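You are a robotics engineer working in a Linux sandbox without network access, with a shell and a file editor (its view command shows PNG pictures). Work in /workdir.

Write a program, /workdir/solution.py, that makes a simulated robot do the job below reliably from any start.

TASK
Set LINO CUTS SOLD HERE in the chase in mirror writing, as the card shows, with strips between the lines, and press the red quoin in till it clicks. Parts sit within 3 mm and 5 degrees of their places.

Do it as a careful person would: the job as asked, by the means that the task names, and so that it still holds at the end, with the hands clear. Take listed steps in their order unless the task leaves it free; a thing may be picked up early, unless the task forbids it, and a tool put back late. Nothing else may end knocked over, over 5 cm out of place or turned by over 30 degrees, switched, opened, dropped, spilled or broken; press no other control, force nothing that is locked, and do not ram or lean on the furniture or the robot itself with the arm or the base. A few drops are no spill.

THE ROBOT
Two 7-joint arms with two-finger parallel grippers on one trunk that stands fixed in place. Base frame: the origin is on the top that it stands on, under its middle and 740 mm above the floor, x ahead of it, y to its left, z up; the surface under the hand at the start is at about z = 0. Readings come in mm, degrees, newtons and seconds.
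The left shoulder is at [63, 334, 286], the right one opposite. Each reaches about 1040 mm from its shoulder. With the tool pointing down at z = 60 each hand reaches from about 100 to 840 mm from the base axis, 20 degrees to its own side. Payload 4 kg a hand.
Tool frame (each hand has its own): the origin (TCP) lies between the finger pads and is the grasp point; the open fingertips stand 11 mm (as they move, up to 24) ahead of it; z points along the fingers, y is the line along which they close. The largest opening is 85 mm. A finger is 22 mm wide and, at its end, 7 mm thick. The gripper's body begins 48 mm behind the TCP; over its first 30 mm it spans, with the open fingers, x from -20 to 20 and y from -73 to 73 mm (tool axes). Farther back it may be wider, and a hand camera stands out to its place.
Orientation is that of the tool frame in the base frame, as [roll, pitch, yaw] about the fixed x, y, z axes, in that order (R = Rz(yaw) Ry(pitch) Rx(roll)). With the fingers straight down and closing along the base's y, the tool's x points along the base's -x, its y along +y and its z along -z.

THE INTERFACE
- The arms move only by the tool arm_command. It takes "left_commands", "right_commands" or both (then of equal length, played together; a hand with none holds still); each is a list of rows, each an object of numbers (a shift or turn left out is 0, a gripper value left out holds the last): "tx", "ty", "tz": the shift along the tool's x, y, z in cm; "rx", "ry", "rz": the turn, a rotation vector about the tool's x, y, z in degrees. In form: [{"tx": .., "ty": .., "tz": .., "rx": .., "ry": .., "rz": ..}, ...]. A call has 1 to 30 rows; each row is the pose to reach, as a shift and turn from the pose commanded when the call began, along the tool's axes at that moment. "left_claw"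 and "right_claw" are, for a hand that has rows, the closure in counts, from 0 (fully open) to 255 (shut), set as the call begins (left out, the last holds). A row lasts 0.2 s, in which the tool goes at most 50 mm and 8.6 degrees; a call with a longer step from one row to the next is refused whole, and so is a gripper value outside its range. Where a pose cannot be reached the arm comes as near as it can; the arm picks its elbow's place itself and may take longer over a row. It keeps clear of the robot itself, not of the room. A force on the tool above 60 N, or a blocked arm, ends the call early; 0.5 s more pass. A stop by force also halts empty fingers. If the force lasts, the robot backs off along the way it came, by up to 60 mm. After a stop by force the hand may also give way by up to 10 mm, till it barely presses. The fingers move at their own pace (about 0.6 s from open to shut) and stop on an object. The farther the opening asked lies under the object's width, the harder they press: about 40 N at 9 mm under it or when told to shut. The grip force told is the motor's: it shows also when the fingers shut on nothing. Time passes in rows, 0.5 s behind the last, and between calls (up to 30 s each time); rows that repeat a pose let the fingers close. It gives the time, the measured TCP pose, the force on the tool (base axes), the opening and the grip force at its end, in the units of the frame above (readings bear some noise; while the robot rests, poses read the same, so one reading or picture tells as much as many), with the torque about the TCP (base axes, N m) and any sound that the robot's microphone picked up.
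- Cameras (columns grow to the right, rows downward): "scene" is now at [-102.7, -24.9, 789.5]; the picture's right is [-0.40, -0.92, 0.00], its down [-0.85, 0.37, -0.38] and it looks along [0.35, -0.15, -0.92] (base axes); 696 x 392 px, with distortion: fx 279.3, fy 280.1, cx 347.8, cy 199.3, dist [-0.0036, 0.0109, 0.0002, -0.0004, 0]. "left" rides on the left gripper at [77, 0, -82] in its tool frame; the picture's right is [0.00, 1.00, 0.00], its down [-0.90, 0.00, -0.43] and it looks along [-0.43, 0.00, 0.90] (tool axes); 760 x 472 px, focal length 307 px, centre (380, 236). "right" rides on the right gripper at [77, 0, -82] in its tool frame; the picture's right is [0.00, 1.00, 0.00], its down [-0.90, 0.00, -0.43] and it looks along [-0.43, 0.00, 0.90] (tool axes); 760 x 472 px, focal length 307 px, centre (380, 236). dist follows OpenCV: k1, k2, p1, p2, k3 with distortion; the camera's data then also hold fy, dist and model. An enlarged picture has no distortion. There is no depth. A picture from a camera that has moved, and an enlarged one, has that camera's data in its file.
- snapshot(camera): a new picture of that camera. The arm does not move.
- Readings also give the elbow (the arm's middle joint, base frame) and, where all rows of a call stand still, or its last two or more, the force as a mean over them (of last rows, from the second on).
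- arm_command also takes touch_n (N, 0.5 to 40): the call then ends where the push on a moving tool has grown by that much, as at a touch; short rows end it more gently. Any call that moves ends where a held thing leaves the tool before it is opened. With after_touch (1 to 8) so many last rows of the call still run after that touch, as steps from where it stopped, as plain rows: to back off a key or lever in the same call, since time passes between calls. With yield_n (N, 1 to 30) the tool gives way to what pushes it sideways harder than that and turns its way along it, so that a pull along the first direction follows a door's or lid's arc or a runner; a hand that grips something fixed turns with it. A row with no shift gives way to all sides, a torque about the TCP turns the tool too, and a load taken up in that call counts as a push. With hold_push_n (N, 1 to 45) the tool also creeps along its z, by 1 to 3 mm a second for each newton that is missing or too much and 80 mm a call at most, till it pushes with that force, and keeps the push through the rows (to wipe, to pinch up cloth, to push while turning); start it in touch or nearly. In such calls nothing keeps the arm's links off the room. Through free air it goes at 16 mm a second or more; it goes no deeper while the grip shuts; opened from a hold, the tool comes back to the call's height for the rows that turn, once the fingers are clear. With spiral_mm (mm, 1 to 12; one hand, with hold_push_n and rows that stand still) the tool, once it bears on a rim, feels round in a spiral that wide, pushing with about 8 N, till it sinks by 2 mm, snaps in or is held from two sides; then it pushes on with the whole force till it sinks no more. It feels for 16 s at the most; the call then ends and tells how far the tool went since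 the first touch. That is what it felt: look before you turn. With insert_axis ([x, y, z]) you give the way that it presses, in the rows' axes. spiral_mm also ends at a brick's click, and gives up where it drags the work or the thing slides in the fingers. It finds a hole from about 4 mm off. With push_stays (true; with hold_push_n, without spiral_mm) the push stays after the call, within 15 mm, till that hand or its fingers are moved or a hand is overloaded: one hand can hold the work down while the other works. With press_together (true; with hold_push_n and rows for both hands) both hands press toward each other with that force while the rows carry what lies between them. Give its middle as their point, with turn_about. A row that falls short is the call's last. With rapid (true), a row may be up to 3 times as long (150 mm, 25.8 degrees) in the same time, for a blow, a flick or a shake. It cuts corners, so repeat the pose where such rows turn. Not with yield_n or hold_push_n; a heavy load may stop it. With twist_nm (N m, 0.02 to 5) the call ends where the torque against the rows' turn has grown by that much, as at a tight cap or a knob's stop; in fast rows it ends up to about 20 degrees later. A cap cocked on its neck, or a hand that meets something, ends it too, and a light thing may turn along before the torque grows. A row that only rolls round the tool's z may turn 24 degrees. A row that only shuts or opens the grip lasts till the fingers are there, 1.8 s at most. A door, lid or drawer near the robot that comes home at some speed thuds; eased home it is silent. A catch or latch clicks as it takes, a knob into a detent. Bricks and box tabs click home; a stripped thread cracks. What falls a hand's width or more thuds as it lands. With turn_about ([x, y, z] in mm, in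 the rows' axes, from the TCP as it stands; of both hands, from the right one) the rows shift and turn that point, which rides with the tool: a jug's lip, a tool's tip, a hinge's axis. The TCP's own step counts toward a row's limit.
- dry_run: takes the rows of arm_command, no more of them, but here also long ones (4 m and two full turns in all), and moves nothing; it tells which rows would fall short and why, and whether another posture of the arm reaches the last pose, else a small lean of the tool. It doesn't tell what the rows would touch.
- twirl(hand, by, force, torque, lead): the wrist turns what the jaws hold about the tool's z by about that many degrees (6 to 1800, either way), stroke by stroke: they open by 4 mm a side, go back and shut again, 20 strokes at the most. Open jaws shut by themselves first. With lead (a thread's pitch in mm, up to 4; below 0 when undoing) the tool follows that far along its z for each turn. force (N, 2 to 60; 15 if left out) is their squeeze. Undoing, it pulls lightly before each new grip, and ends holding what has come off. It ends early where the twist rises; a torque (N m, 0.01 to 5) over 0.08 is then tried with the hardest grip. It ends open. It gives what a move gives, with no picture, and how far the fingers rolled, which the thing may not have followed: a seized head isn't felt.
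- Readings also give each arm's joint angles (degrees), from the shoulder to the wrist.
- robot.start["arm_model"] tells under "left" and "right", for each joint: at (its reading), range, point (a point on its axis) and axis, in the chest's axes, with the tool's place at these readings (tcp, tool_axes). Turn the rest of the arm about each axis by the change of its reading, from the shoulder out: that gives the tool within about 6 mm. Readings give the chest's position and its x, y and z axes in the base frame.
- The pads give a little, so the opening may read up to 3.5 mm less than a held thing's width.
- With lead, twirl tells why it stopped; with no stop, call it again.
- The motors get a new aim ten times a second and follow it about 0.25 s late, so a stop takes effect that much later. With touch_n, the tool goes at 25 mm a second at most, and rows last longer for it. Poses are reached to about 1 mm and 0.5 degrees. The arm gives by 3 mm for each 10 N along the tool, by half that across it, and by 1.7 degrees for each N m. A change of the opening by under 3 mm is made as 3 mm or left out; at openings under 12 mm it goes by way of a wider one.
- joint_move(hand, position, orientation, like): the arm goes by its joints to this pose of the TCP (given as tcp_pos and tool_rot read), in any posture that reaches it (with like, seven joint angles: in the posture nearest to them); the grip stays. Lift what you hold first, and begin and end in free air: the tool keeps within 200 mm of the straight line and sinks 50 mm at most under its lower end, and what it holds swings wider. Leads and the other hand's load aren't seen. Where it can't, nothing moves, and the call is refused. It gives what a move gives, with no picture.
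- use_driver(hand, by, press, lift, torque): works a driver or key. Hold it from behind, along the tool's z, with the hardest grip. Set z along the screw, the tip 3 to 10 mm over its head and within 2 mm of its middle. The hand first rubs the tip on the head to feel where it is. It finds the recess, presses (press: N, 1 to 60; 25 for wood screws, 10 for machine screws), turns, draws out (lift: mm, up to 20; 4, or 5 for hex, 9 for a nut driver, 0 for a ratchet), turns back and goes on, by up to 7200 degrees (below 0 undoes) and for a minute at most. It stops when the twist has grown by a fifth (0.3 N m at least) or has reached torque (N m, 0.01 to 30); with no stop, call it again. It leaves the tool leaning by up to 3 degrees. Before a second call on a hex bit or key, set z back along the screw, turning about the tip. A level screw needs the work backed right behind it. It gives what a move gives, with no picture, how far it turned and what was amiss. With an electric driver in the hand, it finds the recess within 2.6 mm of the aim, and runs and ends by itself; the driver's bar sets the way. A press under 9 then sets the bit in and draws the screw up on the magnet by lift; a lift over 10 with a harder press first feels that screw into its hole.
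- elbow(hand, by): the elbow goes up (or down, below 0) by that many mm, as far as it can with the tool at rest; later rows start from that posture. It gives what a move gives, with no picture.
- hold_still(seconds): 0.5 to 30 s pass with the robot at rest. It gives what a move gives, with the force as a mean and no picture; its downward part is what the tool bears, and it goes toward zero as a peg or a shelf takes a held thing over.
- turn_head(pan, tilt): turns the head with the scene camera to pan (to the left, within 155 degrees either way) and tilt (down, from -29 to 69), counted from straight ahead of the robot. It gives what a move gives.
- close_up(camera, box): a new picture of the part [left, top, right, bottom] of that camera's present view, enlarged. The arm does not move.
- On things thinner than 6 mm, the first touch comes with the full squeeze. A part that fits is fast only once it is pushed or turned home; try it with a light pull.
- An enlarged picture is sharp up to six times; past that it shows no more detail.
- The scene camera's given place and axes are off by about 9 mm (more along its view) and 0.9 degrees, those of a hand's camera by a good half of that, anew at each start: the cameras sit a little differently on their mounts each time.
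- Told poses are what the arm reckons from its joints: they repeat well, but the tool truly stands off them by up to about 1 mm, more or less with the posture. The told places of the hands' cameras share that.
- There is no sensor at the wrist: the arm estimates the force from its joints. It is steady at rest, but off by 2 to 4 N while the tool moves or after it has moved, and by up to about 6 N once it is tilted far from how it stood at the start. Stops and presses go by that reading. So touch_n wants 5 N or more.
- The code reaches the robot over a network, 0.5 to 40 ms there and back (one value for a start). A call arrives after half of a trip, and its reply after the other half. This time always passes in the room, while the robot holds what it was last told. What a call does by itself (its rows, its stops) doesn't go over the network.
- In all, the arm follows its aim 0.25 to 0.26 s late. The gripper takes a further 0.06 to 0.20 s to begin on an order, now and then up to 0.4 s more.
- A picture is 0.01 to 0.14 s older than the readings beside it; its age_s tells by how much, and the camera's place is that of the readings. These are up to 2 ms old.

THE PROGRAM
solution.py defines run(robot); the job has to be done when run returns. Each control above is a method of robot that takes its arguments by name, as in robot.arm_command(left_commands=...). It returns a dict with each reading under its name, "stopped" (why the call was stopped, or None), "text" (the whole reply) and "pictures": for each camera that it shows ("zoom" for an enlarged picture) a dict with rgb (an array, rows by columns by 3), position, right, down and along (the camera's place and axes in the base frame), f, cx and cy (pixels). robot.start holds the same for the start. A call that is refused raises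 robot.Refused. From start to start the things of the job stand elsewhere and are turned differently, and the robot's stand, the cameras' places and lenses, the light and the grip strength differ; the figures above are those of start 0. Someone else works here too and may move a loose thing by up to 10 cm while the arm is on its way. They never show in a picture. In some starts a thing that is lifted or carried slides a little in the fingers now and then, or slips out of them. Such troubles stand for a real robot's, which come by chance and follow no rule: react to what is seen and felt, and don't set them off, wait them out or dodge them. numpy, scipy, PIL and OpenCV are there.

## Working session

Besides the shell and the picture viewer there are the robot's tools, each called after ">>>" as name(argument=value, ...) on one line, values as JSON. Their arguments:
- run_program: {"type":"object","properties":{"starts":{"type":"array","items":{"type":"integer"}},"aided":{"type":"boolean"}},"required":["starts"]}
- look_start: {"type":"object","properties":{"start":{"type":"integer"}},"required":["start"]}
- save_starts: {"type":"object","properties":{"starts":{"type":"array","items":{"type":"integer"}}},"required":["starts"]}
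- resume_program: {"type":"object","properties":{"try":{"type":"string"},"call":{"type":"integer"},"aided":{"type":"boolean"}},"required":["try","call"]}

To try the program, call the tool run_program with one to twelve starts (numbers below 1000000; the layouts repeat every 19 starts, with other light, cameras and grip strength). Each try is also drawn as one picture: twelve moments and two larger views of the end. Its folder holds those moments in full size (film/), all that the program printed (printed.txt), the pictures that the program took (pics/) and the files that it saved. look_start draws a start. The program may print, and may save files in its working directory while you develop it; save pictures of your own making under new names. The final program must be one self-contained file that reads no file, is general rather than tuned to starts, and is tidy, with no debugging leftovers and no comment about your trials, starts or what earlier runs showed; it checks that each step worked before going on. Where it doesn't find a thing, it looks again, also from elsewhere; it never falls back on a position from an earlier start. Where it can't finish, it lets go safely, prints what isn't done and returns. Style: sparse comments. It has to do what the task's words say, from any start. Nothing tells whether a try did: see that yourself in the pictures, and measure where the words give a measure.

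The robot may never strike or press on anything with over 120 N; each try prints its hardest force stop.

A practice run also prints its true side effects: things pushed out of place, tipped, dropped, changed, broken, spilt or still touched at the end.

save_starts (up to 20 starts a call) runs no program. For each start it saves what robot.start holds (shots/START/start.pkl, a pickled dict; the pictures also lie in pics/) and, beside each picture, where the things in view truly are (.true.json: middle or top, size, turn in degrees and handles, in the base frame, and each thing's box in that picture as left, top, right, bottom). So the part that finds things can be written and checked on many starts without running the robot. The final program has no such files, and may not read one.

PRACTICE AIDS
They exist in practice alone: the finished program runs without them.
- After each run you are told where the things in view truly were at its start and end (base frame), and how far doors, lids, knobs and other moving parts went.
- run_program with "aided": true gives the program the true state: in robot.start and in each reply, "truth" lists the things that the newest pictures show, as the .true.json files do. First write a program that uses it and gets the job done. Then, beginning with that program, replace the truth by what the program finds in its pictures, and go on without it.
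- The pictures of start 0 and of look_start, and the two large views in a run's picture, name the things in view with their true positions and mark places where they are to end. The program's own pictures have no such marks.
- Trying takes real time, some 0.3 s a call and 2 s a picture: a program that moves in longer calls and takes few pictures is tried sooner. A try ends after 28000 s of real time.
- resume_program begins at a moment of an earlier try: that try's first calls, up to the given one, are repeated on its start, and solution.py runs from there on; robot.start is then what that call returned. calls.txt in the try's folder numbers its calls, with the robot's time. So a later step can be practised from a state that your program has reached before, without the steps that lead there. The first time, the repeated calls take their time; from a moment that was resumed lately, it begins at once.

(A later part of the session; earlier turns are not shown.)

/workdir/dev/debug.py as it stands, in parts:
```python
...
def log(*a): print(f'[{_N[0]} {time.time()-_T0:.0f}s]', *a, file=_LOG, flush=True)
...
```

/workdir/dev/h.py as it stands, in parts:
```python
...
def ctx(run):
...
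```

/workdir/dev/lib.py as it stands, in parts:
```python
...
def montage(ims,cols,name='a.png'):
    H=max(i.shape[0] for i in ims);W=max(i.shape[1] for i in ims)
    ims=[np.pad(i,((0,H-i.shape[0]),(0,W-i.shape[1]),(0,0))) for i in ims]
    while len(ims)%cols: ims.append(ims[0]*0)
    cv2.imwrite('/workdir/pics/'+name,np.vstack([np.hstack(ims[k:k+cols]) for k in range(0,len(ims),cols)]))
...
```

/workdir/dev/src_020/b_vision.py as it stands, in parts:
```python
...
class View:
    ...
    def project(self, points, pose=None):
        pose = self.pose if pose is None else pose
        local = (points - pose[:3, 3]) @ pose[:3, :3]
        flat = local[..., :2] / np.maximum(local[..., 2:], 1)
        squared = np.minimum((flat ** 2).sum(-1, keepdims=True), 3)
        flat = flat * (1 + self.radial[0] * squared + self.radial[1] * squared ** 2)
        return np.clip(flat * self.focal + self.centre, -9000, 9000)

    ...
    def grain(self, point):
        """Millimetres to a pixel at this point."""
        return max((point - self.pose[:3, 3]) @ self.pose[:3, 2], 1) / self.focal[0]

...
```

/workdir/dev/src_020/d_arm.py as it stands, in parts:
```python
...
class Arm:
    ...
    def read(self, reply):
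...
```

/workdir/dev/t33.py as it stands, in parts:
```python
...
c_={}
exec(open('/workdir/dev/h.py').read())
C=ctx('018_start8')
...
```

>>> run_program(starts=[8,20,4,6,7,9,10,11,12,13,14,18], aided=true)

```text
start 8: the program ran to its end; ended at 879 s after 434 calls; force stops 0; side effects: none; picture: runs/020_start8/film.png
truly, at the start (base frame, mm): type chase middle [300.0, -138.0, 9.0], turned -88.0 degrees; letter i block middle [545.0, -381.0, 12.0], turned 59.0 degrees; letter n block middle [159.0, 141.0, 12.0], turned 72.0 degrees; letter o block middle [499.0, -328.0, 12.0], turned -75.0 degrees; spacing strip middle [414.0, 2.0, 6.0], turned -94.0 degrees; letter c block middle [140.0, 41.0, 12.0], turned 157.0 degrees; letter u block middle [357.0, -13.0, 12.0], turned 77.0 degrees; letter t block middle [189.0, -435.0, 12.0], turned 53.0 degrees; letter s block middle [334.0, 277.0, 12.0], turned -144.0 degrees; spacing strip middle [409.0, 138.0, 6.0], turned -80.0 degrees; letter s block middle [200.0, -254.0, 12.0], turned 92.0 degrees; letter o block middle [75.0, -232.0, 12.0], turned 12.0 degrees; letter l block middle [443.0, -297.0, 12.0], turned 91.0 degrees; letter d block middle [368.0, -371.0, 12.0], turned 24.0 degrees; spacing strip middle [260.0, -358.0, 6.0], turned -76.0 degrees; letter h block middle [313.0, -253.0, 12.0], turned 137.0 degrees
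truly, at the end (base frame, mm): type chase middle [300.0, -138.0, 9.0], turned -88.0 degrees; letter l block middle [136.0, -424.0, 12.0], turned -159.0 degrees; letter i block middle [434.0, -33.0, 11.0], turned -24.0 degrees; letter n block middle [159.0, 141.0, 12.0], turned 72.0 degrees; letter o block middle [271.0, -24.0, 12.0], turned -15.0 degrees; spacing strip middle [414.0, 2.0, 6.0], turned -94.0 degrees; letter c block middle [140.0, 41.0, 12.0], turned 157.0 degrees; letter u block middle [357.0, -13.0, 12.0], turned 77.0 degrees; letter t block middle [189.0, -435.0, 12.0], turned 53.0 degrees; letter s block middle [334.0, 277.0, 12.0], turned -144.0 degrees; spacing strip middle [409.0, 138.0, 6.0], turned -80.0 degrees; letter s block middle [200.0, -254.0, 12.0], turned 92.0 degrees; letter o block middle [75.0, -232.0, 12.0], turned 12.0 degrees; letter l block middle [366.0, -174.0, 18.0], turned -89.0 degrees; letter d block middle [368.0, -371.0, 12.0], turned 24.0 degrees; spacing strip middle [260.0, -358.0, 6.0], turned -76.0 degrees
Trying again: (injected) I dropped.
Not done: too many tries have failed. Not in place: I, N, O, strip, C, U, T, S, strip, S, O, L, D, strip, H, E, R, E, quoin.
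calls 434, 758 s

start 20: the program ran to its end; ended at 2911 s after 1660 calls; force stops 0; side effects: none; picture: runs/020_start20/film.png
truly, at the start (base frame, mm): type chase middle [323.0, 96.0, 9.0], turned 91.0 degrees; letter l block middle [227.0, 324.0, 12.0], turned 35.0 degrees; letter i block middle [433.0, -51.0, 12.0], turned -5.0 degrees; letter n block middle [425.0, 336.0, 12.0], turned 13.0 degrees; letter o block middle [212.0, -244.0, 12.0], turned 71.0 degrees; spacing strip middle [347.0, 273.0, 6.0], turned -112.0 degrees; letter c block middle [65.0, 203.0, 12.0], turned 103.0 degrees; letter u block middle [425.0, 419.0, 12.0], turned 140.0 degrees; letter t block middle [160.0, 127.0, 12.0], turned -85.0 degrees; letter s block middle [148.0, 226.0, 12.0], turned 73.0 degrees; spacing strip middle [355.0, 432.0, 6.0], turned -75.0 degrees; letter s block middle [197.0, -3.0, 12.0], turned -165.0 degrees; letter o block middle [145.0, -20.0, 12.0], turned -158.0 degrees; letter l block middle [458.0, -120.0, 12.0], turned -24.0 degrees; letter d block middle [435.0, -210.0, 12.0], turned -37.0 degrees; spacing strip middle [335.0, -63.0, 6.0], turned -100.0 degrees
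truly, at the end (base frame, mm): type chase middle [323.0, 96.0, 9.0], turned 91.0 degrees; letter l block middle [258.0, 133.0, 18.0], turned 91.0 degrees; letter i block middle [258.0, 113.0, 18.0], turned -89.0 degrees; letter n block middle [258.0, 89.0, 18.0], turned -89.0 degrees; letter o block middle [259.0, 59.0, 18.0], turned 91.0 degrees; spacing strip middle [327.0, 96.0, 12.0], turned -89.0 degrees; letter c block middle [304.0, 133.0, 18.0], turned 91.0 degrees; letter u block middle [304.0, 107.0, 18.0], turned 91.0 degrees; letter t block middle [305.0, 80.0, 18.0], turned 91.0 degrees; letter s block middle [350.0, 136.0, 18.0], turned 91.0 degrees; spacing strip middle [373.0, 97.0, 12.0], turned -89.0 degrees; letter s block middle [305.0, 56.0, 18.0], turned -89.0 degrees; letter o block middle [350.0, 111.0, 18.0], turned 91.0 degrees; letter l block middle [350.0, 85.0, 18.0], turned 91.0 degrees; letter d block middle [351.0, 59.0, 18.0], turned 91.0 degrees; spacing strip middle [281.0, 95.0, 12.0], turned -89.0 degrees
Trying again: (injected) N dropped.
Trying again: (injected) O dropped.
Trying again: (injected) U dropped.
Trying again: (injected) E dropped.
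Not done: too many tries have failed. Not in place: E, quoin.
calls 1660, 2161 s

start 4: the program ran to its end; ended at 1633 s after 1055 calls; force stops 0; side effects: none; picture: runs/020_start4/film.png
truly, at the start (base frame, mm): type chase middle [281.0, -199.0, 9.0], turned -84.0 degrees; letter l block middle [275.0, -497.0, 12.0], turned -170.0 degrees; letter i block middle [236.0, -311.0, 12.0], turned -159.0 degrees; letter n block middle [195.0, -55.0, 12.0], turned 144.0 degrees; letter o block middle [412.0, -449.0, 12.0], turned -82.0 degrees; spacing strip middle [376.0, -40.0, 6.0], turned -101.0 degrees; letter c block middle [97.0, -7.0, 12.0], turned 1.0 degrees; letter u block middle [285.0, -82.0, 12.0], turned -117.0 degrees; letter t block middle [425.0, -314.0, 12.0], turned 56.0 degrees; letter s block middle [272.0, 120.0, 12.0], turned 13.0 degrees; spacing strip middle [351.0, 142.0, 6.0], turned -76.0 degrees; letter s block middle [150.0, 171.0, 12.0], turned 81.0 degrees; letter o block middle [380.0, -525.0, 12.0], turned 176.0 degrees; letter l block middle [265.0, -574.0, 12.0], turned 140.0 degrees; letter d block middle [288.0, -341.0, 12.0], turned -129.0 degrees; spacing strip middle [344.0, -344.0, 6.0], turned -81.0 degrees
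truly, at the end (base frame, mm): type chase middle [281.0, -199.0, 9.0], turned -84.0 degrees; letter l block middle [275.0, -497.0, 12.0], turned -170.0 degrees; letter i block middle [347.0, -211.0, 18.0], turned 96.0 degrees; letter n block middle [344.0, -187.0, 18.0], turned -84.0 degrees; letter o block middle [412.0, -449.0, 12.0], turned -82.0 degrees; spacing strip middle [322.0, -195.0, 12.0], turned 96.0 degrees; letter c block middle [375.0, -25.0, 13.0], turned -120.0 degrees; letter u block middle [285.0, -82.0, 12.0], turned -117.0 degrees; letter t block middle [425.0, -314.0, 12.0], turned 56.0 degrees; letter s block middle [272.0, 120.0, 12.0], turned 13.0 degrees; spacing strip middle [351.0, 142.0, 6.0], turned -76.0 degrees; letter s block middle [150.0, 171.0, 12.0], turned 81.0 degrees; letter o block middle [342.0, -157.0, 18.0], turned -84.0 degrees; letter l block middle [349.0, -231.0, 18.0], turned -84.0 degrees; letter d block middle [288.0, -347.0, 12.0], turned -123.0 degrees; spacing strip middle [344.0, -344.0, 6.0], turned -81.0 degrees
Trying again: (injected) C dropped.
Not done: too many tries have failed. Not in place: C, U, T, S, strip, S, O, L, D, strip, H, E, R, E, quoin.
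calls 1055, 1152 s

start 6: the program ran to its end; ended at 1252 s after 670 calls; force stops 0; side effects: none; picture: runs/020_start6/film.png
truly, at the start (base frame, mm): type chase middle [326.0, 126.0, 9.0], turned -80.0 degrees; letter l block middle [199.0, -295.0, 12.0], turned 135.0 degrees; letter i block middle [146.0, -92.0, 12.0], turned -107.0 degrees; letter n block middle [381.0, 481.0, 12.0], turned 161.0 degrees; letter o block middle [297.0, -207.0, 12.0], turned 112.0 degrees; spacing strip middle [392.0, 270.0, 6.0], turned -150.0 degrees; letter c block middle [277.0, 374.0, 12.0], turned -151.0 degrees; letter u block middle [424.0, 365.0, 12.0], turned 12.0 degrees; letter t block middle [134.0, -15.0, 12.0], turned -172.0 degrees; letter s block middle [496.0, 450.0, 12.0], turned 18.0 degrees; spacing strip middle [373.0, 379.0, 6.0], turned -81.0 degrees; letter s block middle [197.0, 299.0, 12.0], turned -95.0 degrees; letter o block middle [372.0, -298.0, 12.0], turned 4.0 degrees; letter l block middle [429.0, -142.0, 12.0], turned -169.0 degrees; letter d block middle [269.0, -136.0, 12.0], turned -37.0 degrees; spacing strip middle [284.0, -44.0, 6.0], turned -17.0 degrees
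truly, at the end (base frame, mm): type chase middle [327.0, 126.0, 9.0], turned -80.0 degrees; letter l block middle [297.0, 132.0, 18.0], turned -80.0 degrees; letter i block middle [393.0, 118.0, 18.0], turned -80.0 degrees; letter n block middle [389.0, 142.0, 18.0], turned -80.0 degrees; letter o block middle [384.0, 172.0, 18.0], turned -80.0 degrees; spacing strip middle [322.0, 124.0, 12.0], turned 100.0 degrees; letter c block middle [351.0, 91.0, 18.0], turned -80.0 degrees; letter u block middle [347.0, 117.0, 18.0], turned -80.0 degrees; letter t block middle [342.0, 144.0, 18.0], turned -80.0 degrees; letter s block middle [338.0, 167.0, 18.0], turned -80.0 degrees; spacing strip middle [277.0, 117.0, 12.0], turned 100.0 degrees; letter s block middle [306.0, 82.0, 18.0], turned -80.0 degrees; letter o block middle [302.0, 107.0, 18.0], turned -80.0 degrees; letter l block middle [396.0, 99.0, 18.0], turned -80.0 degrees; letter d block middle [293.0, 157.0, 18.0], turned -80.0 degrees; spacing strip middle [367.0, 133.0, 12.0], turned -80.0 degrees
Trying again: (injected) strip dropped.
Trying again: (injected) S dropped.
Trying again: (injected) D dropped.
Trying again: (injected) E dropped.
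Done: the lines are set and the quoin has clicked in.
calls 670, 1127 s

start 7: the program ran to its end; ended at 1387 s after 793 calls; force stops 0; side effects: none; picture: runs/020_start7/film.png
truly, at the start (base frame, mm): type chase middle [253.0, 98.0, 9.0], turned -78.0 degrees; letter l block middle [238.0, -163.0, 12.0], turned -136.0 degrees; letter i block middle [424.0, -273.0, 12.0], turned 108.0 degrees; letter n block middle [324.0, 426.0, 12.0], turned 88.0 degrees; letter o block middle [180.0, -72.0, 12.0], turned -166.0 degrees; spacing strip middle [433.0, 179.0, 6.0], turned -99.0 degrees; letter c block middle [459.0, 272.0, 12.0], turned -162.0 degrees; letter u block middle [169.0, 296.0, 12.0], turned -116.0 degrees; letter t block middle [380.0, -166.0, 12.0], turned 132.0 degrees; letter s block middle [285.0, 247.0, 12.0], turned -130.0 degrees; spacing strip middle [382.0, 413.0, 6.0], turned -71.0 degrees; letter s block middle [225.0, 342.0, 12.0], turned -12.0 degrees; letter o block middle [53.0, -167.0, 12.0], turned 123.0 degrees; letter l block middle [351.0, 260.0, 12.0], turned -104.0 degrees; letter d block middle [116.0, -101.0, 12.0], turned -128.0 degrees; spacing strip middle [428.0, 0.0, 6.0], turned -92.0 degrees
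truly, at the end (base frame, mm): type chase middle [253.0, 98.0, 9.0], turned -78.0 degrees; letter l block middle [223.0, 104.0, 18.0], turned -78.0 degrees; letter i block middle [320.0, 94.0, 18.0], turned -78.0 degrees; letter n block middle [315.0, 117.0, 18.0], turned -78.0 degrees; letter o block middle [308.0, 147.0, 18.0], turned 102.0 degrees; spacing strip middle [293.0, 107.0, 12.0], turned 102.0 degrees; letter c block middle [279.0, 65.0, 18.0], turned -78.0 degrees; letter u block middle [273.0, 91.0, 18.0], turned -78.0 degrees; letter t block middle [268.0, 117.0, 18.0], turned -78.0 degrees; letter s block middle [263.0, 140.0, 18.0], turned 102.0 degrees; spacing strip middle [248.0, 97.0, 12.0], turned 102.0 degrees; letter s block middle [234.0, 54.0, 18.0], turned -78.0 degrees; letter o block middle [229.0, 79.0, 18.0], turned 102.0 degrees; letter l block middle [324.0, 74.0, 18.0], turned -78.0 degrees; letter d block middle [218.0, 129.0, 18.0], turned -78.0 degrees; spacing strip middle [203.0, 88.0, 12.0], turned -78.0 degrees
Trying again: (injected) strip dropped.
Trying again: (injected) S dropped.
Trying again: (injected) strip dropped.
Trying again: (injected) E dropped.
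Done: the lines are set and the quoin has clicked in.
calls 793, 1180 s

start 9: the program ran to its end; ended at 1528 s after 888 calls; force stops 0; side effects: none; picture: runs/020_start9/film.png
truly, at the start (base frame, mm): type chase middle [496.0, 29.0, 9.0], turned 10.0 degrees; letter l block middle [569.0, -186.0, 12.0], turned 107.0 degrees; letter i block middle [715.0, 83.0, 12.0], turned -42.0 degrees; letter n block middle [326.0, -132.0, 12.0], turned -122.0 degrees; letter o block middle [917.0, 71.0, 12.0], turned -129.0 degrees; spacing strip middle [340.0, 65.0, 6.0], turned -7.0 degrees; letter c block middle [279.0, 228.0, 12.0], turned -105.0 degrees; letter u block middle [290.0, 134.0, 12.0], turned 136.0 degrees; letter t block middle [808.0, -107.0, 12.0], turned -39.0 degrees; letter s block middle [123.0, 48.0, 12.0], turned -132.0 degrees; spacing strip middle [162.0, 93.0, 6.0], turned 1.0 degrees; letter s block middle [298.0, -39.0, 12.0], turned 113.0 degrees; letter o block middle [660.0, 60.0, 12.0], turned -180.0 degrees; letter l block middle [640.0, -161.0, 12.0], turned 149.0 degrees; letter d block middle [728.0, -88.0, 12.0], turned 61.0 degrees; spacing strip middle [681.0, -11.0, 6.0], turned 34.0 degrees
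truly, at the end (base frame, mm): type chase middle [496.0, 29.0, 9.0], turned 10.0 degrees; letter l block middle [490.0, -1.0, 18.0], turned 10.0 degrees; letter i block middle [503.0, 95.0, 18.0], turned -170.0 degrees; letter n block middle [480.0, 91.0, 18.0], turned -170.0 degrees; letter o block middle [515.0, 4.0, 18.0], turned -170.0 degrees; spacing strip middle [489.0, 69.0, 12.0], turned -170.0 degrees; letter c block middle [530.0, 53.0, 18.0], turned 10.0 degrees; letter u block middle [504.0, 49.0, 18.0], turned 10.0 degrees; letter t block middle [478.0, 44.0, 18.0], turned 10.0 degrees; letter s block middle [540.0, 8.0, 18.0], turned -170.0 degrees; spacing strip middle [497.0, 24.0, 12.0], turned 10.0 degrees; letter s block middle [455.0, 40.0, 18.0], turned -170.0 degrees; letter o block middle [450.0, 86.0, 18.0], turned -170.0 degrees; letter l block middle [523.0, 99.0, 18.0], turned 10.0 degrees; letter d block middle [465.0, -5.0, 18.0], turned 10.0 degrees; spacing strip middle [505.0, -21.0, 12.0], turned 10.0 degrees
Trying again: the L slipped out of the fingers.
Trying again: the L slipped out of the fingers.
Trying again: the I slipped out of the fingers.
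Trying again: (injected) T dropped.
Trying again: the S does not sit in its place.
Trying again: the S does not sit in its place.
Trying again: the S does not sit in its place.
Trying again: (injected) strip dropped.
Trying again: the fingers did not close squarely on the strip.
Trying again: (injected) R dropped.
Done: the lines are set and the quoin has clicked in.
calls 888, 1335 s

start 10: the program ran to its end; ended at 1536 s after 827 calls; force stops 0; side effects: none; picture: runs/020_start10/film.png
truly, at the start (base frame, mm): type chase middle [325.0, 84.0, 9.0], turned -95.0 degrees; letter l block middle [395.0, -47.0, 12.0], turned 71.0 degrees; letter i block middle [417.0, -222.0, 12.0], turned 170.0 degrees; letter n block middle [594.0, 377.0, 12.0], turned -164.0 degrees; letter o block middle [88.0, -153.0, 12.0], turned -172.0 degrees; spacing strip middle [325.0, 223.0, 6.0], turned -44.0 degrees; letter c block middle [293.0, 440.0, 12.0], turned -94.0 degrees; letter u block middle [289.0, 345.0, 12.0], turned 116.0 degrees; letter t block middle [145.0, -213.0, 12.0], turned 97.0 degrees; letter s block middle [202.0, 366.0, 12.0], turned -1.0 degrees; spacing strip middle [421.0, 362.0, 6.0], turned -107.0 degrees; letter s block middle [374.0, 547.0, 12.0], turned 75.0 degrees; letter o block middle [296.0, -52.0, 12.0], turned 35.0 degrees; letter l block middle [101.0, 140.0, 12.0], turned 120.0 degrees; letter d block middle [365.0, -296.0, 12.0], turned 21.0 degrees; spacing strip middle [342.0, -107.0, 6.0], turned -178.0 degrees
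truly, at the end (base frame, mm): type chase middle [325.0, 84.0, 9.0], turned -95.0 degrees; letter l block middle [386.0, 41.0, 18.0], turned -95.0 degrees; letter i block middle [388.0, 61.0, 18.0], turned -95.0 degrees; letter n block middle [390.0, 85.0, 18.0], turned 85.0 degrees; letter o block middle [296.0, 72.0, 18.0], turned 85.0 degrees; spacing strip middle [320.0, 85.0, 12.0], turned 85.0 degrees; letter c block middle [340.0, 45.0, 18.0], turned -95.0 degrees; letter u block middle [342.0, 71.0, 18.0], turned -95.0 degrees; letter t block middle [344.0, 98.0, 18.0], turned -95.0 degrees; letter s block middle [294.0, 47.0, 18.0], turned -95.0 degrees; spacing strip middle [274.0, 88.0, 12.0], turned 85.0 degrees; letter s block middle [346.0, 121.0, 18.0], turned 85.0 degrees; letter o block middle [392.0, 114.0, 18.0], turned -95.0 degrees; letter l block middle [298.0, 98.0, 18.0], turned -95.0 degrees; letter d block middle [300.0, 123.0, 18.0], turned -95.0 degrees; spacing strip middle [366.0, 80.0, 12.0], turned 85.0 degrees
Trying again: (injected) N dropped.
Trying again: (injected) U dropped.
Trying again: (injected) L dropped.
Trying again: (injected) R dropped.
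Done: the lines are set and the quoin has clicked in.
calls 827, 1341 s

start 11: the program ran to its end; ended at 1941 s after 1081 calls; force stops 0; side effects: none; picture: runs/020_start11/film.png
truly, at the start (base frame, mm): type chase middle [316.0, -100.0, 9.0], turned -90.0 degrees; letter l block middle [155.0, 5.0, 12.0], turned -91.0 degrees; letter i block middle [305.0, -450.0, 12.0], turned 156.0 degrees; letter n block middle [445.0, 11.0, 12.0], turned 97.0 degrees; letter o block middle [353.0, -298.0, 12.0], turned 44.0 degrees; spacing strip middle [359.0, 52.0, 6.0], turned -55.0 degrees; letter c block middle [262.0, 93.0, 12.0], turned -98.0 degrees; letter u block middle [383.0, 146.0, 12.0], turned 178.0 degrees; letter t block middle [162.0, -270.0, 12.0], turned -123.0 degrees; letter s block middle [463.0, 166.0, 12.0], turned -89.0 degrees; spacing strip middle [276.0, 210.0, 6.0], turned -178.0 degrees; letter s block middle [139.0, 259.0, 12.0], turned -93.0 degrees; letter o block middle [213.0, -472.0, 12.0], turned -69.0 degrees; letter l block middle [434.0, -201.0, 12.0], turned -39.0 degrees; letter d block middle [201.0, -219.0, 12.0], turned -84.0 degrees; spacing strip middle [289.0, -249.0, 6.0], turned -92.0 degrees
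truly, at the end (base frame, mm): type chase middle [316.0, -100.0, 9.0], turned -90.0 degrees; letter l block middle [289.0, -89.0, 18.0], turned -90.0 degrees; letter i block middle [381.0, -119.0, 18.0], turned -90.0 degrees; letter n block middle [381.0, -95.0, 18.0], turned -90.0 degrees; letter o block middle [381.0, -64.0, 18.0], turned -90.0 degrees; spacing strip middle [358.0, -100.0, 12.0], turned 90.0 degrees; letter c block middle [335.0, -138.0, 18.0], turned -90.0 degrees; letter u block middle [335.0, -112.0, 18.0], turned -90.0 degrees; letter t block middle [335.0, -85.0, 18.0], turned -90.0 degrees; letter s block middle [335.0, -62.0, 18.0], turned 90.0 degrees; spacing strip middle [266.0, -100.0, 12.0], turned -90.0 degrees; letter s block middle [289.0, -140.0, 18.0], turned -90.0 degrees; letter o block middle [289.0, -115.0, 18.0], turned 90.0 degrees; letter l block middle [381.0, -139.0, 18.0], turned -90.0 degrees; letter d block middle [289.0, -64.0, 18.0], turned -90.0 degrees; spacing strip middle [312.0, -101.0, 12.0], turned -90.0 degrees
Trying again: (injected) O dropped.
Trying again: (injected) C dropped.
Trying again: (injected) T dropped.
Trying again: the D slipped out of the fingers.
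Trying again: (injected) strip dropped.
Trying again: the fingers did not close squarely on the strip.
Trying again: the fingers did not close squarely on the strip.
Done: the lines are set and the quoin has clicked in.
calls 1081, 1667 s

start 12: the program ran to its end; ended at 1487 s after 865 calls; force stops 0; side effects: none; picture: runs/020_start12/film.png
truly, at the start (base frame, mm): type chase middle [501.0, 19.0, 9.0], turned 0.0 degrees; letter l block middle [891.0, 101.0, 12.0], turned 2.0 degrees; letter i block middle [668.0, 120.0, 12.0], turned 86.0 degrees; letter n block middle [432.0, -225.0, 12.0], turned 87.0 degrees; letter o block middle [871.0, -107.0, 12.0], turned -73.0 degrees; spacing strip middle [349.0, 42.0, 6.0], turned -173.0 degrees; letter c block middle [182.0, -88.0, 12.0], turned -91.0 degrees; letter u block middle [245.0, 56.0, 12.0], turned 94.0 degrees; letter t block middle [730.0, -84.0, 12.0], turned 14.0 degrees; letter s block middle [455.0, -146.0, 12.0], turned -13.0 degrees; spacing strip middle [215.0, -25.0, 6.0], turned -33.0 degrees; letter s block middle [190.0, 56.0, 12.0], turned 135.0 degrees; letter o block middle [614.0, -127.0, 12.0], turned -174.0 degrees; letter l block middle [292.0, -16.0, 12.0], turned 164.0 degrees; letter d block middle [600.0, -43.0, 12.0], turned -100.0 degrees; spacing strip middle [664.0, 50.0, 6.0], turned 12.0 degrees
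truly, at the end (base frame, mm): type chase middle [501.0, 19.0, 9.0], turned 0.0 degrees; letter l block middle [489.0, -9.0, 18.0], turned 0.0 degrees; letter i block middle [519.0, 83.0, 18.0], turned 0.0 degrees; letter n block middle [495.0, 83.0, 18.0], turned 0.0 degrees; letter o block middle [515.0, -9.0, 18.0], turned -180.0 degrees; spacing strip middle [501.0, 60.0, 12.0], turned 0.0 degrees; letter c block middle [539.0, 37.0, 18.0], turned 0.0 degrees; letter u block middle [512.0, 37.0, 18.0], turned 0.0 degrees; letter t block middle [486.0, 37.0, 18.0], turned 0.0 degrees; letter s block middle [461.0, 37.0, 18.0], turned -180.0 degrees; spacing strip middle [501.0, 14.0, 12.0], turned -180.0 degrees; letter s block middle [540.0, -9.0, 18.0], turned -180.0 degrees; letter o block middle [465.0, 83.0, 18.0], turned -180.0 degrees; letter l block middle [539.0, 83.0, 18.0], turned 0.0 degrees; letter d block middle [464.0, -9.0, 18.0], turned 0.0 degrees; spacing strip middle [501.0, -32.0, 12.0], turned 0.0 degrees
Trying again: (injected) T dropped.
Trying again: (injected) S dropped.
Trying again: the S met something on its way in.
Trying again: (injected) D dropped.
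Trying again: (injected) E dropped.
Done: the lines are set and the quoin has clicked in.
calls 865, 1264 s

start 13: the program ran to its end; ended at 1644 s after 1078 calls; force stops 0; side effects: none; picture: runs/020_start13/film.png
truly, at the start (base frame, mm): type chase middle [444.0, -205.0, 9.0], turned -42.0 degrees; letter l block middle [217.0, -173.0, 12.0], turned -28.0 degrees; letter i block middle [600.0, -241.0, 12.0], turned 96.0 degrees; letter n block middle [205.0, -44.0, 12.0], turned -153.0 degrees; letter o block middle [401.0, -525.0, 12.0], turned -80.0 degrees; spacing strip middle [291.0, -46.0, 6.0], turned -41.0 degrees; letter c block middle [198.0, -355.0, 12.0], turned 169.0 degrees; letter u block middle [293.0, 38.0, 12.0], turned -3.0 degrees; letter t block middle [466.0, -333.0, 12.0], turned -63.0 degrees; letter s block middle [362.0, -107.0, 12.0], turned 15.0 degrees; spacing strip middle [261.0, 109.0, 6.0], turned -169.0 degrees; letter s block middle [276.0, -353.0, 12.0], turned -32.0 degrees; letter o block middle [684.0, -566.0, 12.0], turned -132.0 degrees; letter l block middle [595.0, -592.0, 12.0], turned -78.0 degrees; letter d block middle [513.0, -517.0, 12.0], turned 50.0 degrees; spacing strip middle [583.0, -300.0, 6.0], turned -43.0 degrees
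truly, at the end (base frame, mm): type chase middle [462.0, -155.0, 9.0], turned -42.0 degrees; letter l block middle [217.0, -173.0, 12.0], turned -28.0 degrees; letter i block middle [519.0, -119.0, 18.0], turned -42.0 degrees; letter n block middle [501.0, -103.0, 18.0], turned 138.0 degrees; letter o block middle [478.0, -83.0, 18.0], turned 138.0 degrees; spacing strip middle [291.0, -46.0, 6.0], turned -41.0 degrees; letter c block middle [503.0, -166.0, 18.0], turned -42.0 degrees; letter u block middle [483.0, -149.0, 18.0], turned -42.0 degrees; letter t block middle [549.0, -250.0, 13.0], turned -47.0 degrees; letter s block middle [362.0, -107.0, 12.0], turned 15.0 degrees; spacing strip middle [261.0, 109.0, 6.0], turned -169.0 degrees; letter s block middle [276.0, -353.0, 12.0], turned -32.0 degrees; letter o block middle [684.0, -566.0, 12.0], turned -132.0 degrees; letter l block middle [534.0, -132.0, 18.0], turned -42.0 degrees; letter d block middle [513.0, -517.0, 12.0], turned 50.0 degrees; spacing strip middle [490.0, -124.0, 12.0], turned 138.0 degrees
Trying again: (injected) N dropped.
Trying again: the C does not sit well in the fingers.
Trying again: (injected) C dropped.
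Trying again: the C does not sit well in the fingers.
Trying again: (injected) T dropped.
Not done: too many tries have failed. Not in place: T, S, strip, S, O, L, D, strip, H, E, R, E, quoin.
calls 1078, 1378 s

start 14: the program ran to its end; ended at 227 s after 112 calls; force stops 0; side effects: none; picture: runs/020_start14/film.png
truly, at the start (base frame, mm): type chase middle [266.0, 150.0, 9.0], turned -90.0 degrees; letter l block middle [180.0, -117.0, 12.0], turned 114.0 degrees; letter i block middle [235.0, -120.0, 12.0], turned 131.0 degrees; letter n block middle [317.0, 390.0, 12.0], turned 147.0 degrees; letter o block middle [256.0, -242.0, 12.0], turned 110.0 degrees; spacing strip middle [324.0, 280.0, 6.0], turned -124.0 degrees; letter c block middle [200.0, -8.0, 12.0], turned 73.0 degrees; letter u block middle [281.0, 551.0, 12.0], turned 129.0 degrees; letter t block middle [398.0, -146.0, 12.0], turned 96.0 degrees; letter s block middle [419.0, 318.0, 12.0], turned 125.0 degrees; spacing strip middle [322.0, 467.0, 6.0], turned 145.0 degrees; letter s block middle [239.0, 262.0, 12.0], turned 155.0 degrees; letter o block middle [228.0, 40.0, 12.0], turned -82.0 degrees; letter l block middle [114.0, -24.0, 12.0], turned -99.0 degrees; letter d block middle [154.0, -181.0, 12.0], turned 83.0 degrees; spacing strip middle [278.0, -36.0, 6.0], turned -98.0 degrees
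truly, at the end (base frame, mm): type chase middle [266.0, 150.0, 9.0], turned -90.0 degrees; letter l block middle [331.0, 111.0, 18.0], turned -90.0 degrees; letter i block middle [375.0, 143.0, 23.0], turned -94.0 degrees; letter n block middle [317.0, 390.0, 12.0], turned 147.0 degrees; letter o block middle [256.0, -242.0, 12.0], turned 110.0 degrees; spacing strip middle [324.0, 280.0, 6.0], turned -124.0 degrees; letter c block middle [200.0, -8.0, 12.0], turned 73.0 degrees; letter u block middle [281.0, 551.0, 12.0], turned 129.0 degrees; letter t block middle [398.0, -146.0, 12.0], turned 96.0 degrees; letter s block middle [419.0, 318.0, 12.0], turned 125.0 degrees; spacing strip middle [322.0, 467.0, 6.0], turned 145.0 degrees; letter s block middle [239.0, 262.0, 12.0], turned 155.0 degrees; letter o block middle [228.0, 40.0, 12.0], turned -82.0 degrees; letter l block middle [114.0, -24.0, 12.0], turned -99.0 degrees; letter d block middle [154.0, -181.0, 12.0], turned 83.0 degrees; spacing strip middle [278.0, -36.0, 6.0], turned -98.0 degrees
Trying again: (injected) I dropped.
Not done: no hand can get at the I. Not in place: I, N, O, strip, C, U, T, S, strip, S, O, L, D, strip, H, E, R, E, quoin.
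calls 112, 243 s

start 18: the program ran to its end; ended at 2028 s after 1305 calls; force stops 0; side effects: none; picture: runs/020_start18/film.png
truly, at the start (base frame, mm): type chase middle [300.0, -41.0, 9.0], turned -54.0 degrees; letter l block middle [304.0, -367.0, 12.0], turned 47.0 degrees; letter i block middle [508.0, -237.0, 12.0], turned 117.0 degrees; letter n block middle [108.0, -170.0, 12.0], turned -142.0 degrees; letter o block middle [392.0, -455.0, 12.0], turned 97.0 degrees; spacing strip middle [223.0, 96.0, 6.0], turned -45.0 degrees; letter c block middle [80.0, -44.0, 12.0], turned -56.0 degrees; letter u block middle [180.0, 51.0, 12.0], turned -132.0 degrees; letter t block middle [483.0, -78.0, 12.0], turned 82.0 degrees; letter s block middle [107.0, 91.0, 12.0], turned -49.0 degrees; spacing strip middle [179.0, 214.0, 6.0], turned -134.0 degrees; letter s block middle [14.0, 113.0, 12.0], turned -101.0 degrees; letter o block middle [607.0, -175.0, 12.0], turned 57.0 degrees; letter l block middle [342.0, -234.0, 12.0], turned -28.0 degrees; letter d block middle [354.0, -298.0, 12.0], turned 136.0 degrees; spacing strip middle [464.0, -156.0, 6.0], turned -39.0 degrees
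truly, at the end (base frame, mm): type chase middle [300.0, -41.0, 9.0], turned -54.0 degrees; letter l block middle [375.0, -34.0, 18.0], turned -54.0 degrees; letter i block middle [363.0, -18.0, 18.0], turned -54.0 degrees; letter n block middle [349.0, 1.0, 18.0], turned 126.0 degrees; letter o block middle [286.0, -69.0, 18.0], turned -54.0 degrees; spacing strip middle [296.0, -44.0, 12.0], turned 126.0 degrees; letter c block middle [337.0, -61.0, 18.0], turned -54.0 degrees; letter u block middle [322.0, -39.0, 18.0], turned -54.0 degrees; letter t block middle [306.0, -18.0, 18.0], turned -54.0 degrees; letter s block middle [292.0, 2.0, 18.0], turned -54.0 degrees; spacing strip middle [259.0, -70.0, 12.0], turned 126.0 degrees; letter s block middle [301.0, -89.0, 18.0], turned -54.0 degrees; letter o block middle [331.0, 26.0, 18.0], turned -54.0 degrees; letter l block middle [271.0, -48.0, 18.0], turned -54.0 degrees; letter d block middle [256.0, -27.0, 18.0], turned -54.0 degrees; spacing strip middle [334.0, -17.0, 12.0], turned 126.0 degrees
Trying again: (injected) L dropped.
Trying again: (injected) I dropped.
Trying again: the fingers did not close squarely on the I.
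Trying again: (injected) S dropped.
Trying again: the chase is not where it was.
Trying again: (injected) E dropped.
Trying again: the right hand finds no free way.
Trying again: the R slipped out of the fingers.
Done: the lines are set and the quoin has clicked in.
calls 1305, 1823 s
```

```bash
cd /workdir; cat > dev/sl.sh <<'EOF'
# sl.sh run from to : short log
awk -v a=$2 -v b=$3 '{n=substr($1,2)+0; if(n>=a && n<=b) print}' /workdir/runs/$1/log.txt | grep -vE "^\[[0-9]+ [0-9]+s\]     |look_around (left|right|scene)|empty_hand|take_stock $|put_down $|identify_stray wood \[ *-[78]" | sed -E 's/ [A-Za-z]+\(-?[0-9]+,-?[0-9]+,-?[0-9]+\)//g; s/ +/ /g; s/\[([0-9]+) [0-9]+s\]/\1/' | cut -c1-${4:-170}
EOF
for s in 8 20 4 13 14; do echo == $s; grep -E "DROP|TRUTH" runs/020_start$s/log.txt | cut -c1-130 | tail -3; done; bash dev/sl.sh 020_start8 100 215; bash dev/sl.sh 020_start14 90 120
```

```text
== 8
[140 290s] DROP I 77 [-38.4 127.9  41.8   9.7]
[152 306s] TRUTH letter i block [434.0, -33.0, 11.0] -24.0 [-101.  153.   11.]
== 20
[278 451s] DROP U 57 [ 7.7 15.5 91.9 20.4]
[289 467s] TRUTH letter u block [320.0, 104.0, 18.0] 107.0 [ 9. 19. 18.]
[1248 1621s] DROP E 21 [-59.8 -65.8  45.9  87.1]
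== 4
[211 342s] DROP C 50 [77.8 10.5 53.1 42.3]
[222 361s] TRUTH letter c block [308.0, -308.0, 13.0] 45.0 [111.  32.  13.]
== 13
[455 658s] TRUTH letter c block [284.0, -223.0, 12.0] -101.0 [ -87. -155.   12.]
[538 766s] DROP T 81 [-82.2 -14.2  41.9  -5. ]
[551 788s] TRUTH letter t block [409.0, -128.0, 31.0] -107.0 [-58.  -1.  31.]
== 14
[92 175s] DROP I 64 [  9.9 134.9  41.5 -18.8]
[105 197s] TRUTH letter i block [375.0, 143.0, 23.0] -94.0 [  8. 124.  23.]
100 put_down -> [275. -25. 0. 150.] slant 0
100 fetch I
105 fetch I
106 fetch I
107 fetch I
108 fetch I
109 approach right I [ 544.4 -382. 0. 59.4] tool [ 543. -373. 34. 75. -22. -4.] open 54
114 approach -> True [ 544.4 -382. 0. 59.4] slant 0.0
128 put_down -> [300. 50. 0. -60.] slant 0
128 approach right I [300. 50. 0. -60.] tool [297. 55. 37. -60. 0. 0.] open 54
130 approach -> False [300.2 49.1 0. -44. ] slant 0.0
130 approach right I [300.2 49.1 0. -44. ] tool [296. 53. 37. -44. 0. -0.] open 54
132 approach -> True [300.2 49.4 0. -44. ] slant 0.0
135 place I
136 HELD first I [0.76 0.41 0. 0. 0. 0.24] [1.0]
140 DROP I 77 [-38.4 127.9 41.8 9.7]
140 PRINT Trying again: (injected) I dropped.
147 identify_stray wood [432.5 -30. 12. ]
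147 identify_stray -> I [433.5 -31. 23. -10. ] slant 180.0
147 identify_stray strip [ 393.5 -462. 12. ]
147 look_around -> 19 quoin(417,-500,-68,z11,s90) I(434,-31,-10,z23,s180) unclear [[394.0, -462.0]]
151 SET L [-0.36 -0.19 -0.56] 0.72 
152 look_around -> 19 quoin(417,-500,-68,z11,s90) I(434,-31,-10,z23,s180) unclear []
152 take_stock -> done 1
152 TRUTH letter i block [434.0, -33.0, 11.0] -24.0 [-101. 153. 11.]
152 fetch I
155 approach right I [433.5 -31. 23. -10. ] tool [420. -29. 36. -10. -5. -30.] open 54
162 approach -> False [430.4 -29. 8. -26. ] slant 90.0
162 fetch I
178 approach left I [430.4 -29. 8. -26. ] tool [441. -34. 32. 154. 0. 0.] open 54
181 approach -> False [440.6 -35.5 8. 154. ] slant 90.0
181 fetch I
185 approach right I [440.6 -35.5 8. 154. ] tool [415. -23. 25. 154. -20. -40.] open 54
198 approach -> False [422.8 -29.3 8. -24. ] slant 90.0
198 fetch I
207 approach left I [422.8 -29.3 8. -24. ] tool [433. -34. 32. 156. 0. 0.] open 54
210 approach -> False [441.1 -36.4 8. 154. ] slant 90.0
210 fetch I
214 approach right I [441.1 -36.4 8. 154. ] tool [416. -24. 25. 154. -20. -40.] open 54
92 DROP I 64 [ 9.9 134.9 41.5 -18.8]
92 PRINT Trying again: (injected) I dropped.
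100 look_around -> 19 unclear []
104 SET L [-0.05 0.42 0.47] 0.83 
105 look_around -> 19 unclear []
105 take_stock -> done 1
105 TRUTH letter i block [375.0, 143.0, 23.0] -94.0 [ 8. 124. 23.]
105 fetch I
108 fetch I
109 fetch I
110 fetch I
111 fetch I
112 PRINT Not done: no hand can get at the I. Not in place: I, N, O, strip, C, U, T, S, strip, S, O, L, D, strip, H, E, R, E, quoin.
```

```bash
cd /workdir; bash dev/sl.sh 020_start4 220 330 | head -32; echo; bash dev/sl.sh 020_start13 380 470 | head -40;  echo; bash dev/sl.sh 020_start13 538 680 | head -30; echo; bash dev/sl.sh 020_start20 150 280 | grep -E "approach ->|DROP|TRUTH|put_down|stray ->" | head -24; bash dev/sl.sh 020_start20 1248 1330 | head -24
```

```text
220 SET strip [-0. 0. -0.] 0 
222 look_around -> 15 C(317,-302,44,z12,s90) unclear [[-80.0, -518.0]]
222 take_stock -> done 5
222 TRUTH letter c block [308.0, -308.0, 13.0] 45.0 [111. 32. 13.]
222 fetch C
225 approach left C [ 316.8 -301.6 12.5 44. ] tool [ 309. -310. 36. 44. 0. 0.] open 54
229 approach -> False [ 317.2 -300.5 12.5 -136. ] slant 90.0
229 fetch C
234 approach left C [ 317.2 -300.5 12.5 -136. ] tool [ 309. -308. 36. -136. 0. 0.] open 54
238 approach -> True [ 316.4 -301.7 12.5 -138. ] slant 90.0
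251 put_down -> [188.5 -75. 12.5 0. ] slant 90
251 fetch C
257 approach left C [188.5 -75. 12.5 0. ] tool [217. -75. 29. 0. 0. 45.] open 54
274 approach -> False [209.9 -75. 12.5 180. ] slant 90.0
274 fetch C
292 approach left C [209.9 -75. 12.5 180. ] tool [198. -75. 37. 90. -0. 0.] open 47.0
296 approach -> True [208.9 -75. 12.5 180. ] slant 90.0
305 put_down -> [ 380.8 -15. 12.5 -120. ] slant 90
305 fetch C
310 approach left C [ 380.8 -15. 12.5 -120. ] tool [ 365. -43. 24. -120. 52. -30.] open 54
318 approach -> False [369.1 -35.5 12.5 60. ] slant 90.0
318 fetch C
328 approach left C [369.1 -35.5 12.5 60. ] tool [383. -11. 29. 60. -39. 23.] open 54

381 approach left C [ 184.1 -360.2 0. 168.5] tool [ 186. -356. 33. -115. -9. 4.] open 49
392 identify_stray wood [ 327. -642. 12.]
392 identify_stray wood [ 150. -456. 12.]
392 identify_stray wood [ 144. -237. 12.]
392 look_around -> 15 unclear [[327.0, -642.0], [150.0, -456.0], [144.0, -237.0]]
392 approach -> False [ 184.1 -360.2 0. 168.5] slant 0.0
392 fetch C
399 approach left C [ 209.9 -351.9 -0. 169. ] tool [ 211. -348. 33. -101. -10. 2.] open 49
405 approach -> True [ 209.2 -348.3 -0. 168.3] slant 0.0
422 put_down -> [400. -25. 0. 0.] slant 0
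422 approach left C [400. -25. 0. 0.] tool [399. -25. 37. 180. 0. 0.] open 54
428 approach -> True [408.2 -26.4 -0. -0.7] slant 0.0
431 place C
432 HELD first C [-0. 0. -0. -0. -0. 0.] [0.25]
432 PRINT Trying again: the C does not sit well in the fingers.
440 DROP C 41 [ -74.9 -164.4 42.5 -35.8]
440 PRINT Trying again: (injected) C dropped.
450 look_around -> 15 unclear []
454 SET strip [ 0. -0. -0.] 0 
455 look_around -> 15 unclear []
455 take_stock -> done 5
455 TRUTH letter c block [284.0, -223.0, 12.0] -101.0 [ -87. -155. 12.]
455 approach left C [ 285.2 -222.1 0. -101.5] tool [ 285. -221. 37. 79. -0. 0.] open 54
463 approach -> True [ 270.9 -229.2 -0. -102. ] slant 0.0
466 place C
467 HELD first C [ 0. -0. 0. 0. -0. -0.] [0.24]
467 PRINT Trying again: the C does not sit well in the fingers.

538 DROP T 81 [-82.2 -14.2 41.9 -5. ]
538 PRINT Trying again: (injected) T dropped.
545 identify_stray wood [ 423. -129. 12.]
545 identify_stray -> T [ 417.1 -128.1 29. -12. ] slant 180.0
545 look_around -> 13 T(417,-128,-12,z29,s180) unclear []
549 SET C [-0.44 0.39 0.73] 0.9 
549 SET U [-0.11 0.28 0.28] 0.88 
551 identify_stray wood [ 327. -180. 12.]
551 identify_stray wood [ 414. -123. 12.]
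551 identify_stray -> T [ 401.7 -123.3 18.5 -12. ] slant 90.0
551 look_around -> 13 T(402,-123,-12,z18,s90) unclear [[327.0, -180.0]]
551 take_stock -> done 7
551 TRUTH letter t block [409.0, -128.0, 31.0] -107.0 [-58. -1. 31.]
551 fetch T
555 approach left T [ 401.7 -123.3 18.5 -12. ] tool [ 413. -126. 43. -102. 0. -0.] open 47.0
561 approach -> True [ 408.8 -124.6 18.5 -16. ] slant 90.0
574 put_down -> [ 430.8 -15. 12.5 -120. ] slant 90
574 fetch T
578 approach left T [ 430.8 -15. 12.5 -120. ] tool [ 417. -40. 29. -120. 39. -23.] open 54
583 approach -> False [ 435.3 -36.8 12.5 -118. ] slant 90.0
583 fetch T
588 approach left T [ 435.3 -36.8 12.5 -118. ] tool [441. -27. 37. 152. 0. -0.] open 47.0
599 identify_stray wood [339. -84. 12.]
599 identify_stray wood [429. -42. 12.]
599 identify_stray -> T [ 433.9 -33.6 12.5 -116. ] slant 90.0
599 identify_stray wood [321. 90. 12.]
599 identify_stray strip [ 462. -120. 12.]
599 identify_stray strip [303. 93. 12.]
599 look_around -> 13 T(434,-34,-116,z12,s90) unclear [[339.0, -84.0], [321.0, 90.0], [462.0, -120.0], [303.0, 93.0]]
599 approach -> False [ 435.3 -36.8 12.5 -118. ] slant 90.0

154 put_down -> [ 275. -25. 0. -120.] slant 0
159 approach -> True [ 275.1 -26. 0. -119.9] slant 0.0
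178 approach -> True [144.8 -20.3 0. 22.7] slant 0.0
186 DROP O 47 [-59.8 113.7 42.1 -20.8]
192 identify_stray -> O [215. 37.8 15. -94. ] slant 90.0
196 TRUTH letter o block [212.0, -244.0, 12.0] 71.0 [-338. 132. 12.]
196 TRUTH letter o block [209.0, 41.0, 15.0] -93.0 [-53. 131. 15.]
201 approach -> True [ 211.5 -244.8 0. 70.8] slant 0.0
218 approach -> True [335. -63.4 0. 80.6] slant 0.0
241 approach -> True [ 64.5 203.3 0. 102.4] slant 0.0
250 put_down -> [350. -25. 0. 90.] slant 0
252 approach -> True [349.7 -24.3 0. 86.8] slant 0.0
270 approach -> True [425.1 419.3 0. 139.1] slant 0.0
278 DROP U 57 [ 7.7 15.5 91.9 20.4]
1248 DROP E 21 [-59.8 -65.8 45.9 87.1]
1248 PRINT Trying again: (injected) E dropped.
1255 identify_stray wood [453.5 -22.5 12. ]
1255 identify_stray -> E [457.8 -19.4 11.5 26. ] slant 90.0
1255 look_around -> 2 quoin(362,-304,34,z11,s90) E(458,-19,26,z12,s90) unclear []
1258 SET H [ 0.39 -0.38 -0.11] 0.72 
1258 SET E [-0.17 -0.79 -0.2 ] 0.87 
1258 SET R [-0.35 -0.81 -1.34] 0.88 
1259 look_around -> 2 quoin(362,-304,34,z11,s90) E(458,-19,26,z12,s90) unclear []
1259 take_stock -> done 18
1259 fetch E
1262 approach left E [457.8 -19.4 11.5 26. ] tool [ 432. -32. 28. -154. 20. -40.] open 54
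1270 approach -> False [439.3 -23.6 11.5 24. ] slant 90.0
1270 fetch E
1281 approach left E [439.3 -23.6 11.5 24. ] tool [450. -19. 35. 24. 0. 0.] open 54
1285 approach -> False [457.6 -15.8 11.5 24. ] slant 90.0
1285 fetch E
1290 approach left E [457.6 -15.8 11.5 24. ] tool [ 432. -27. 28. -156. 18. -41.] open 54
1300 approach -> False [438.9 -23.5 11.5 24. ] slant 90.0
1300 fetch E
1310 approach left E [438.9 -23.5 11.5 24. ] tool [449. -19. 35. 24. 0. 0.] open 54
1314 approach -> False [457.1 -15.4 11.5 26. ] slant 90.0
1314 fetch E
1319 approach left E [457.1 -15.4 11.5 26. ] tool [ 432. -28. 28. -154. 20. -40.] open 54
```

```bash
cd /workdir; python3 - <<'EOF'
exec(open('dev/h.py').read())
ims=[]
for run,calls,P in (('020_start20',(1254,1259,1270,1285),(449,-19,12)),('020_start4',(229,274,296,318),None),('020_start8',(162,181,198,210),(434,-33,8)),('020_start13',(551,583,432,467),None)):
    C=ctx(run)
    for k,c in enumerate(calls):
        c=min(C['M'],key=lambda k:abs(k-c)); v,t=C['view'](c)
        p=P or {229:(308,-308,12),274:(200,-75,12),296:(200,-75,12),318:(375,-25,12),551:(409,-128,31),583:(428,-28,12),432:(408,-26,12),467:(271,-229,12)}[calls[k]]
        p=np.array(p,float); u=v.project(p); h=45/v.grain(p)
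        A=np.float32([[2*h/300,0,u[0]-h],[0,2*h/300,u[1]-h]])
        im=cv2.warpAffine(np.clip(v.rgb,0,255).astype(np.uint8)[:,:,::-1].copy(),A,(300,300),flags=cv2.WARP_INVERSE_MAP|cv2.INTER_CUBIC); cv2.putText(im,f'{run[9:]}:{c}',(3,15),0,.5,(0,0,255),1); ims.append(im)
montage(ims,4)
EOF
```

```text
(no output)
```

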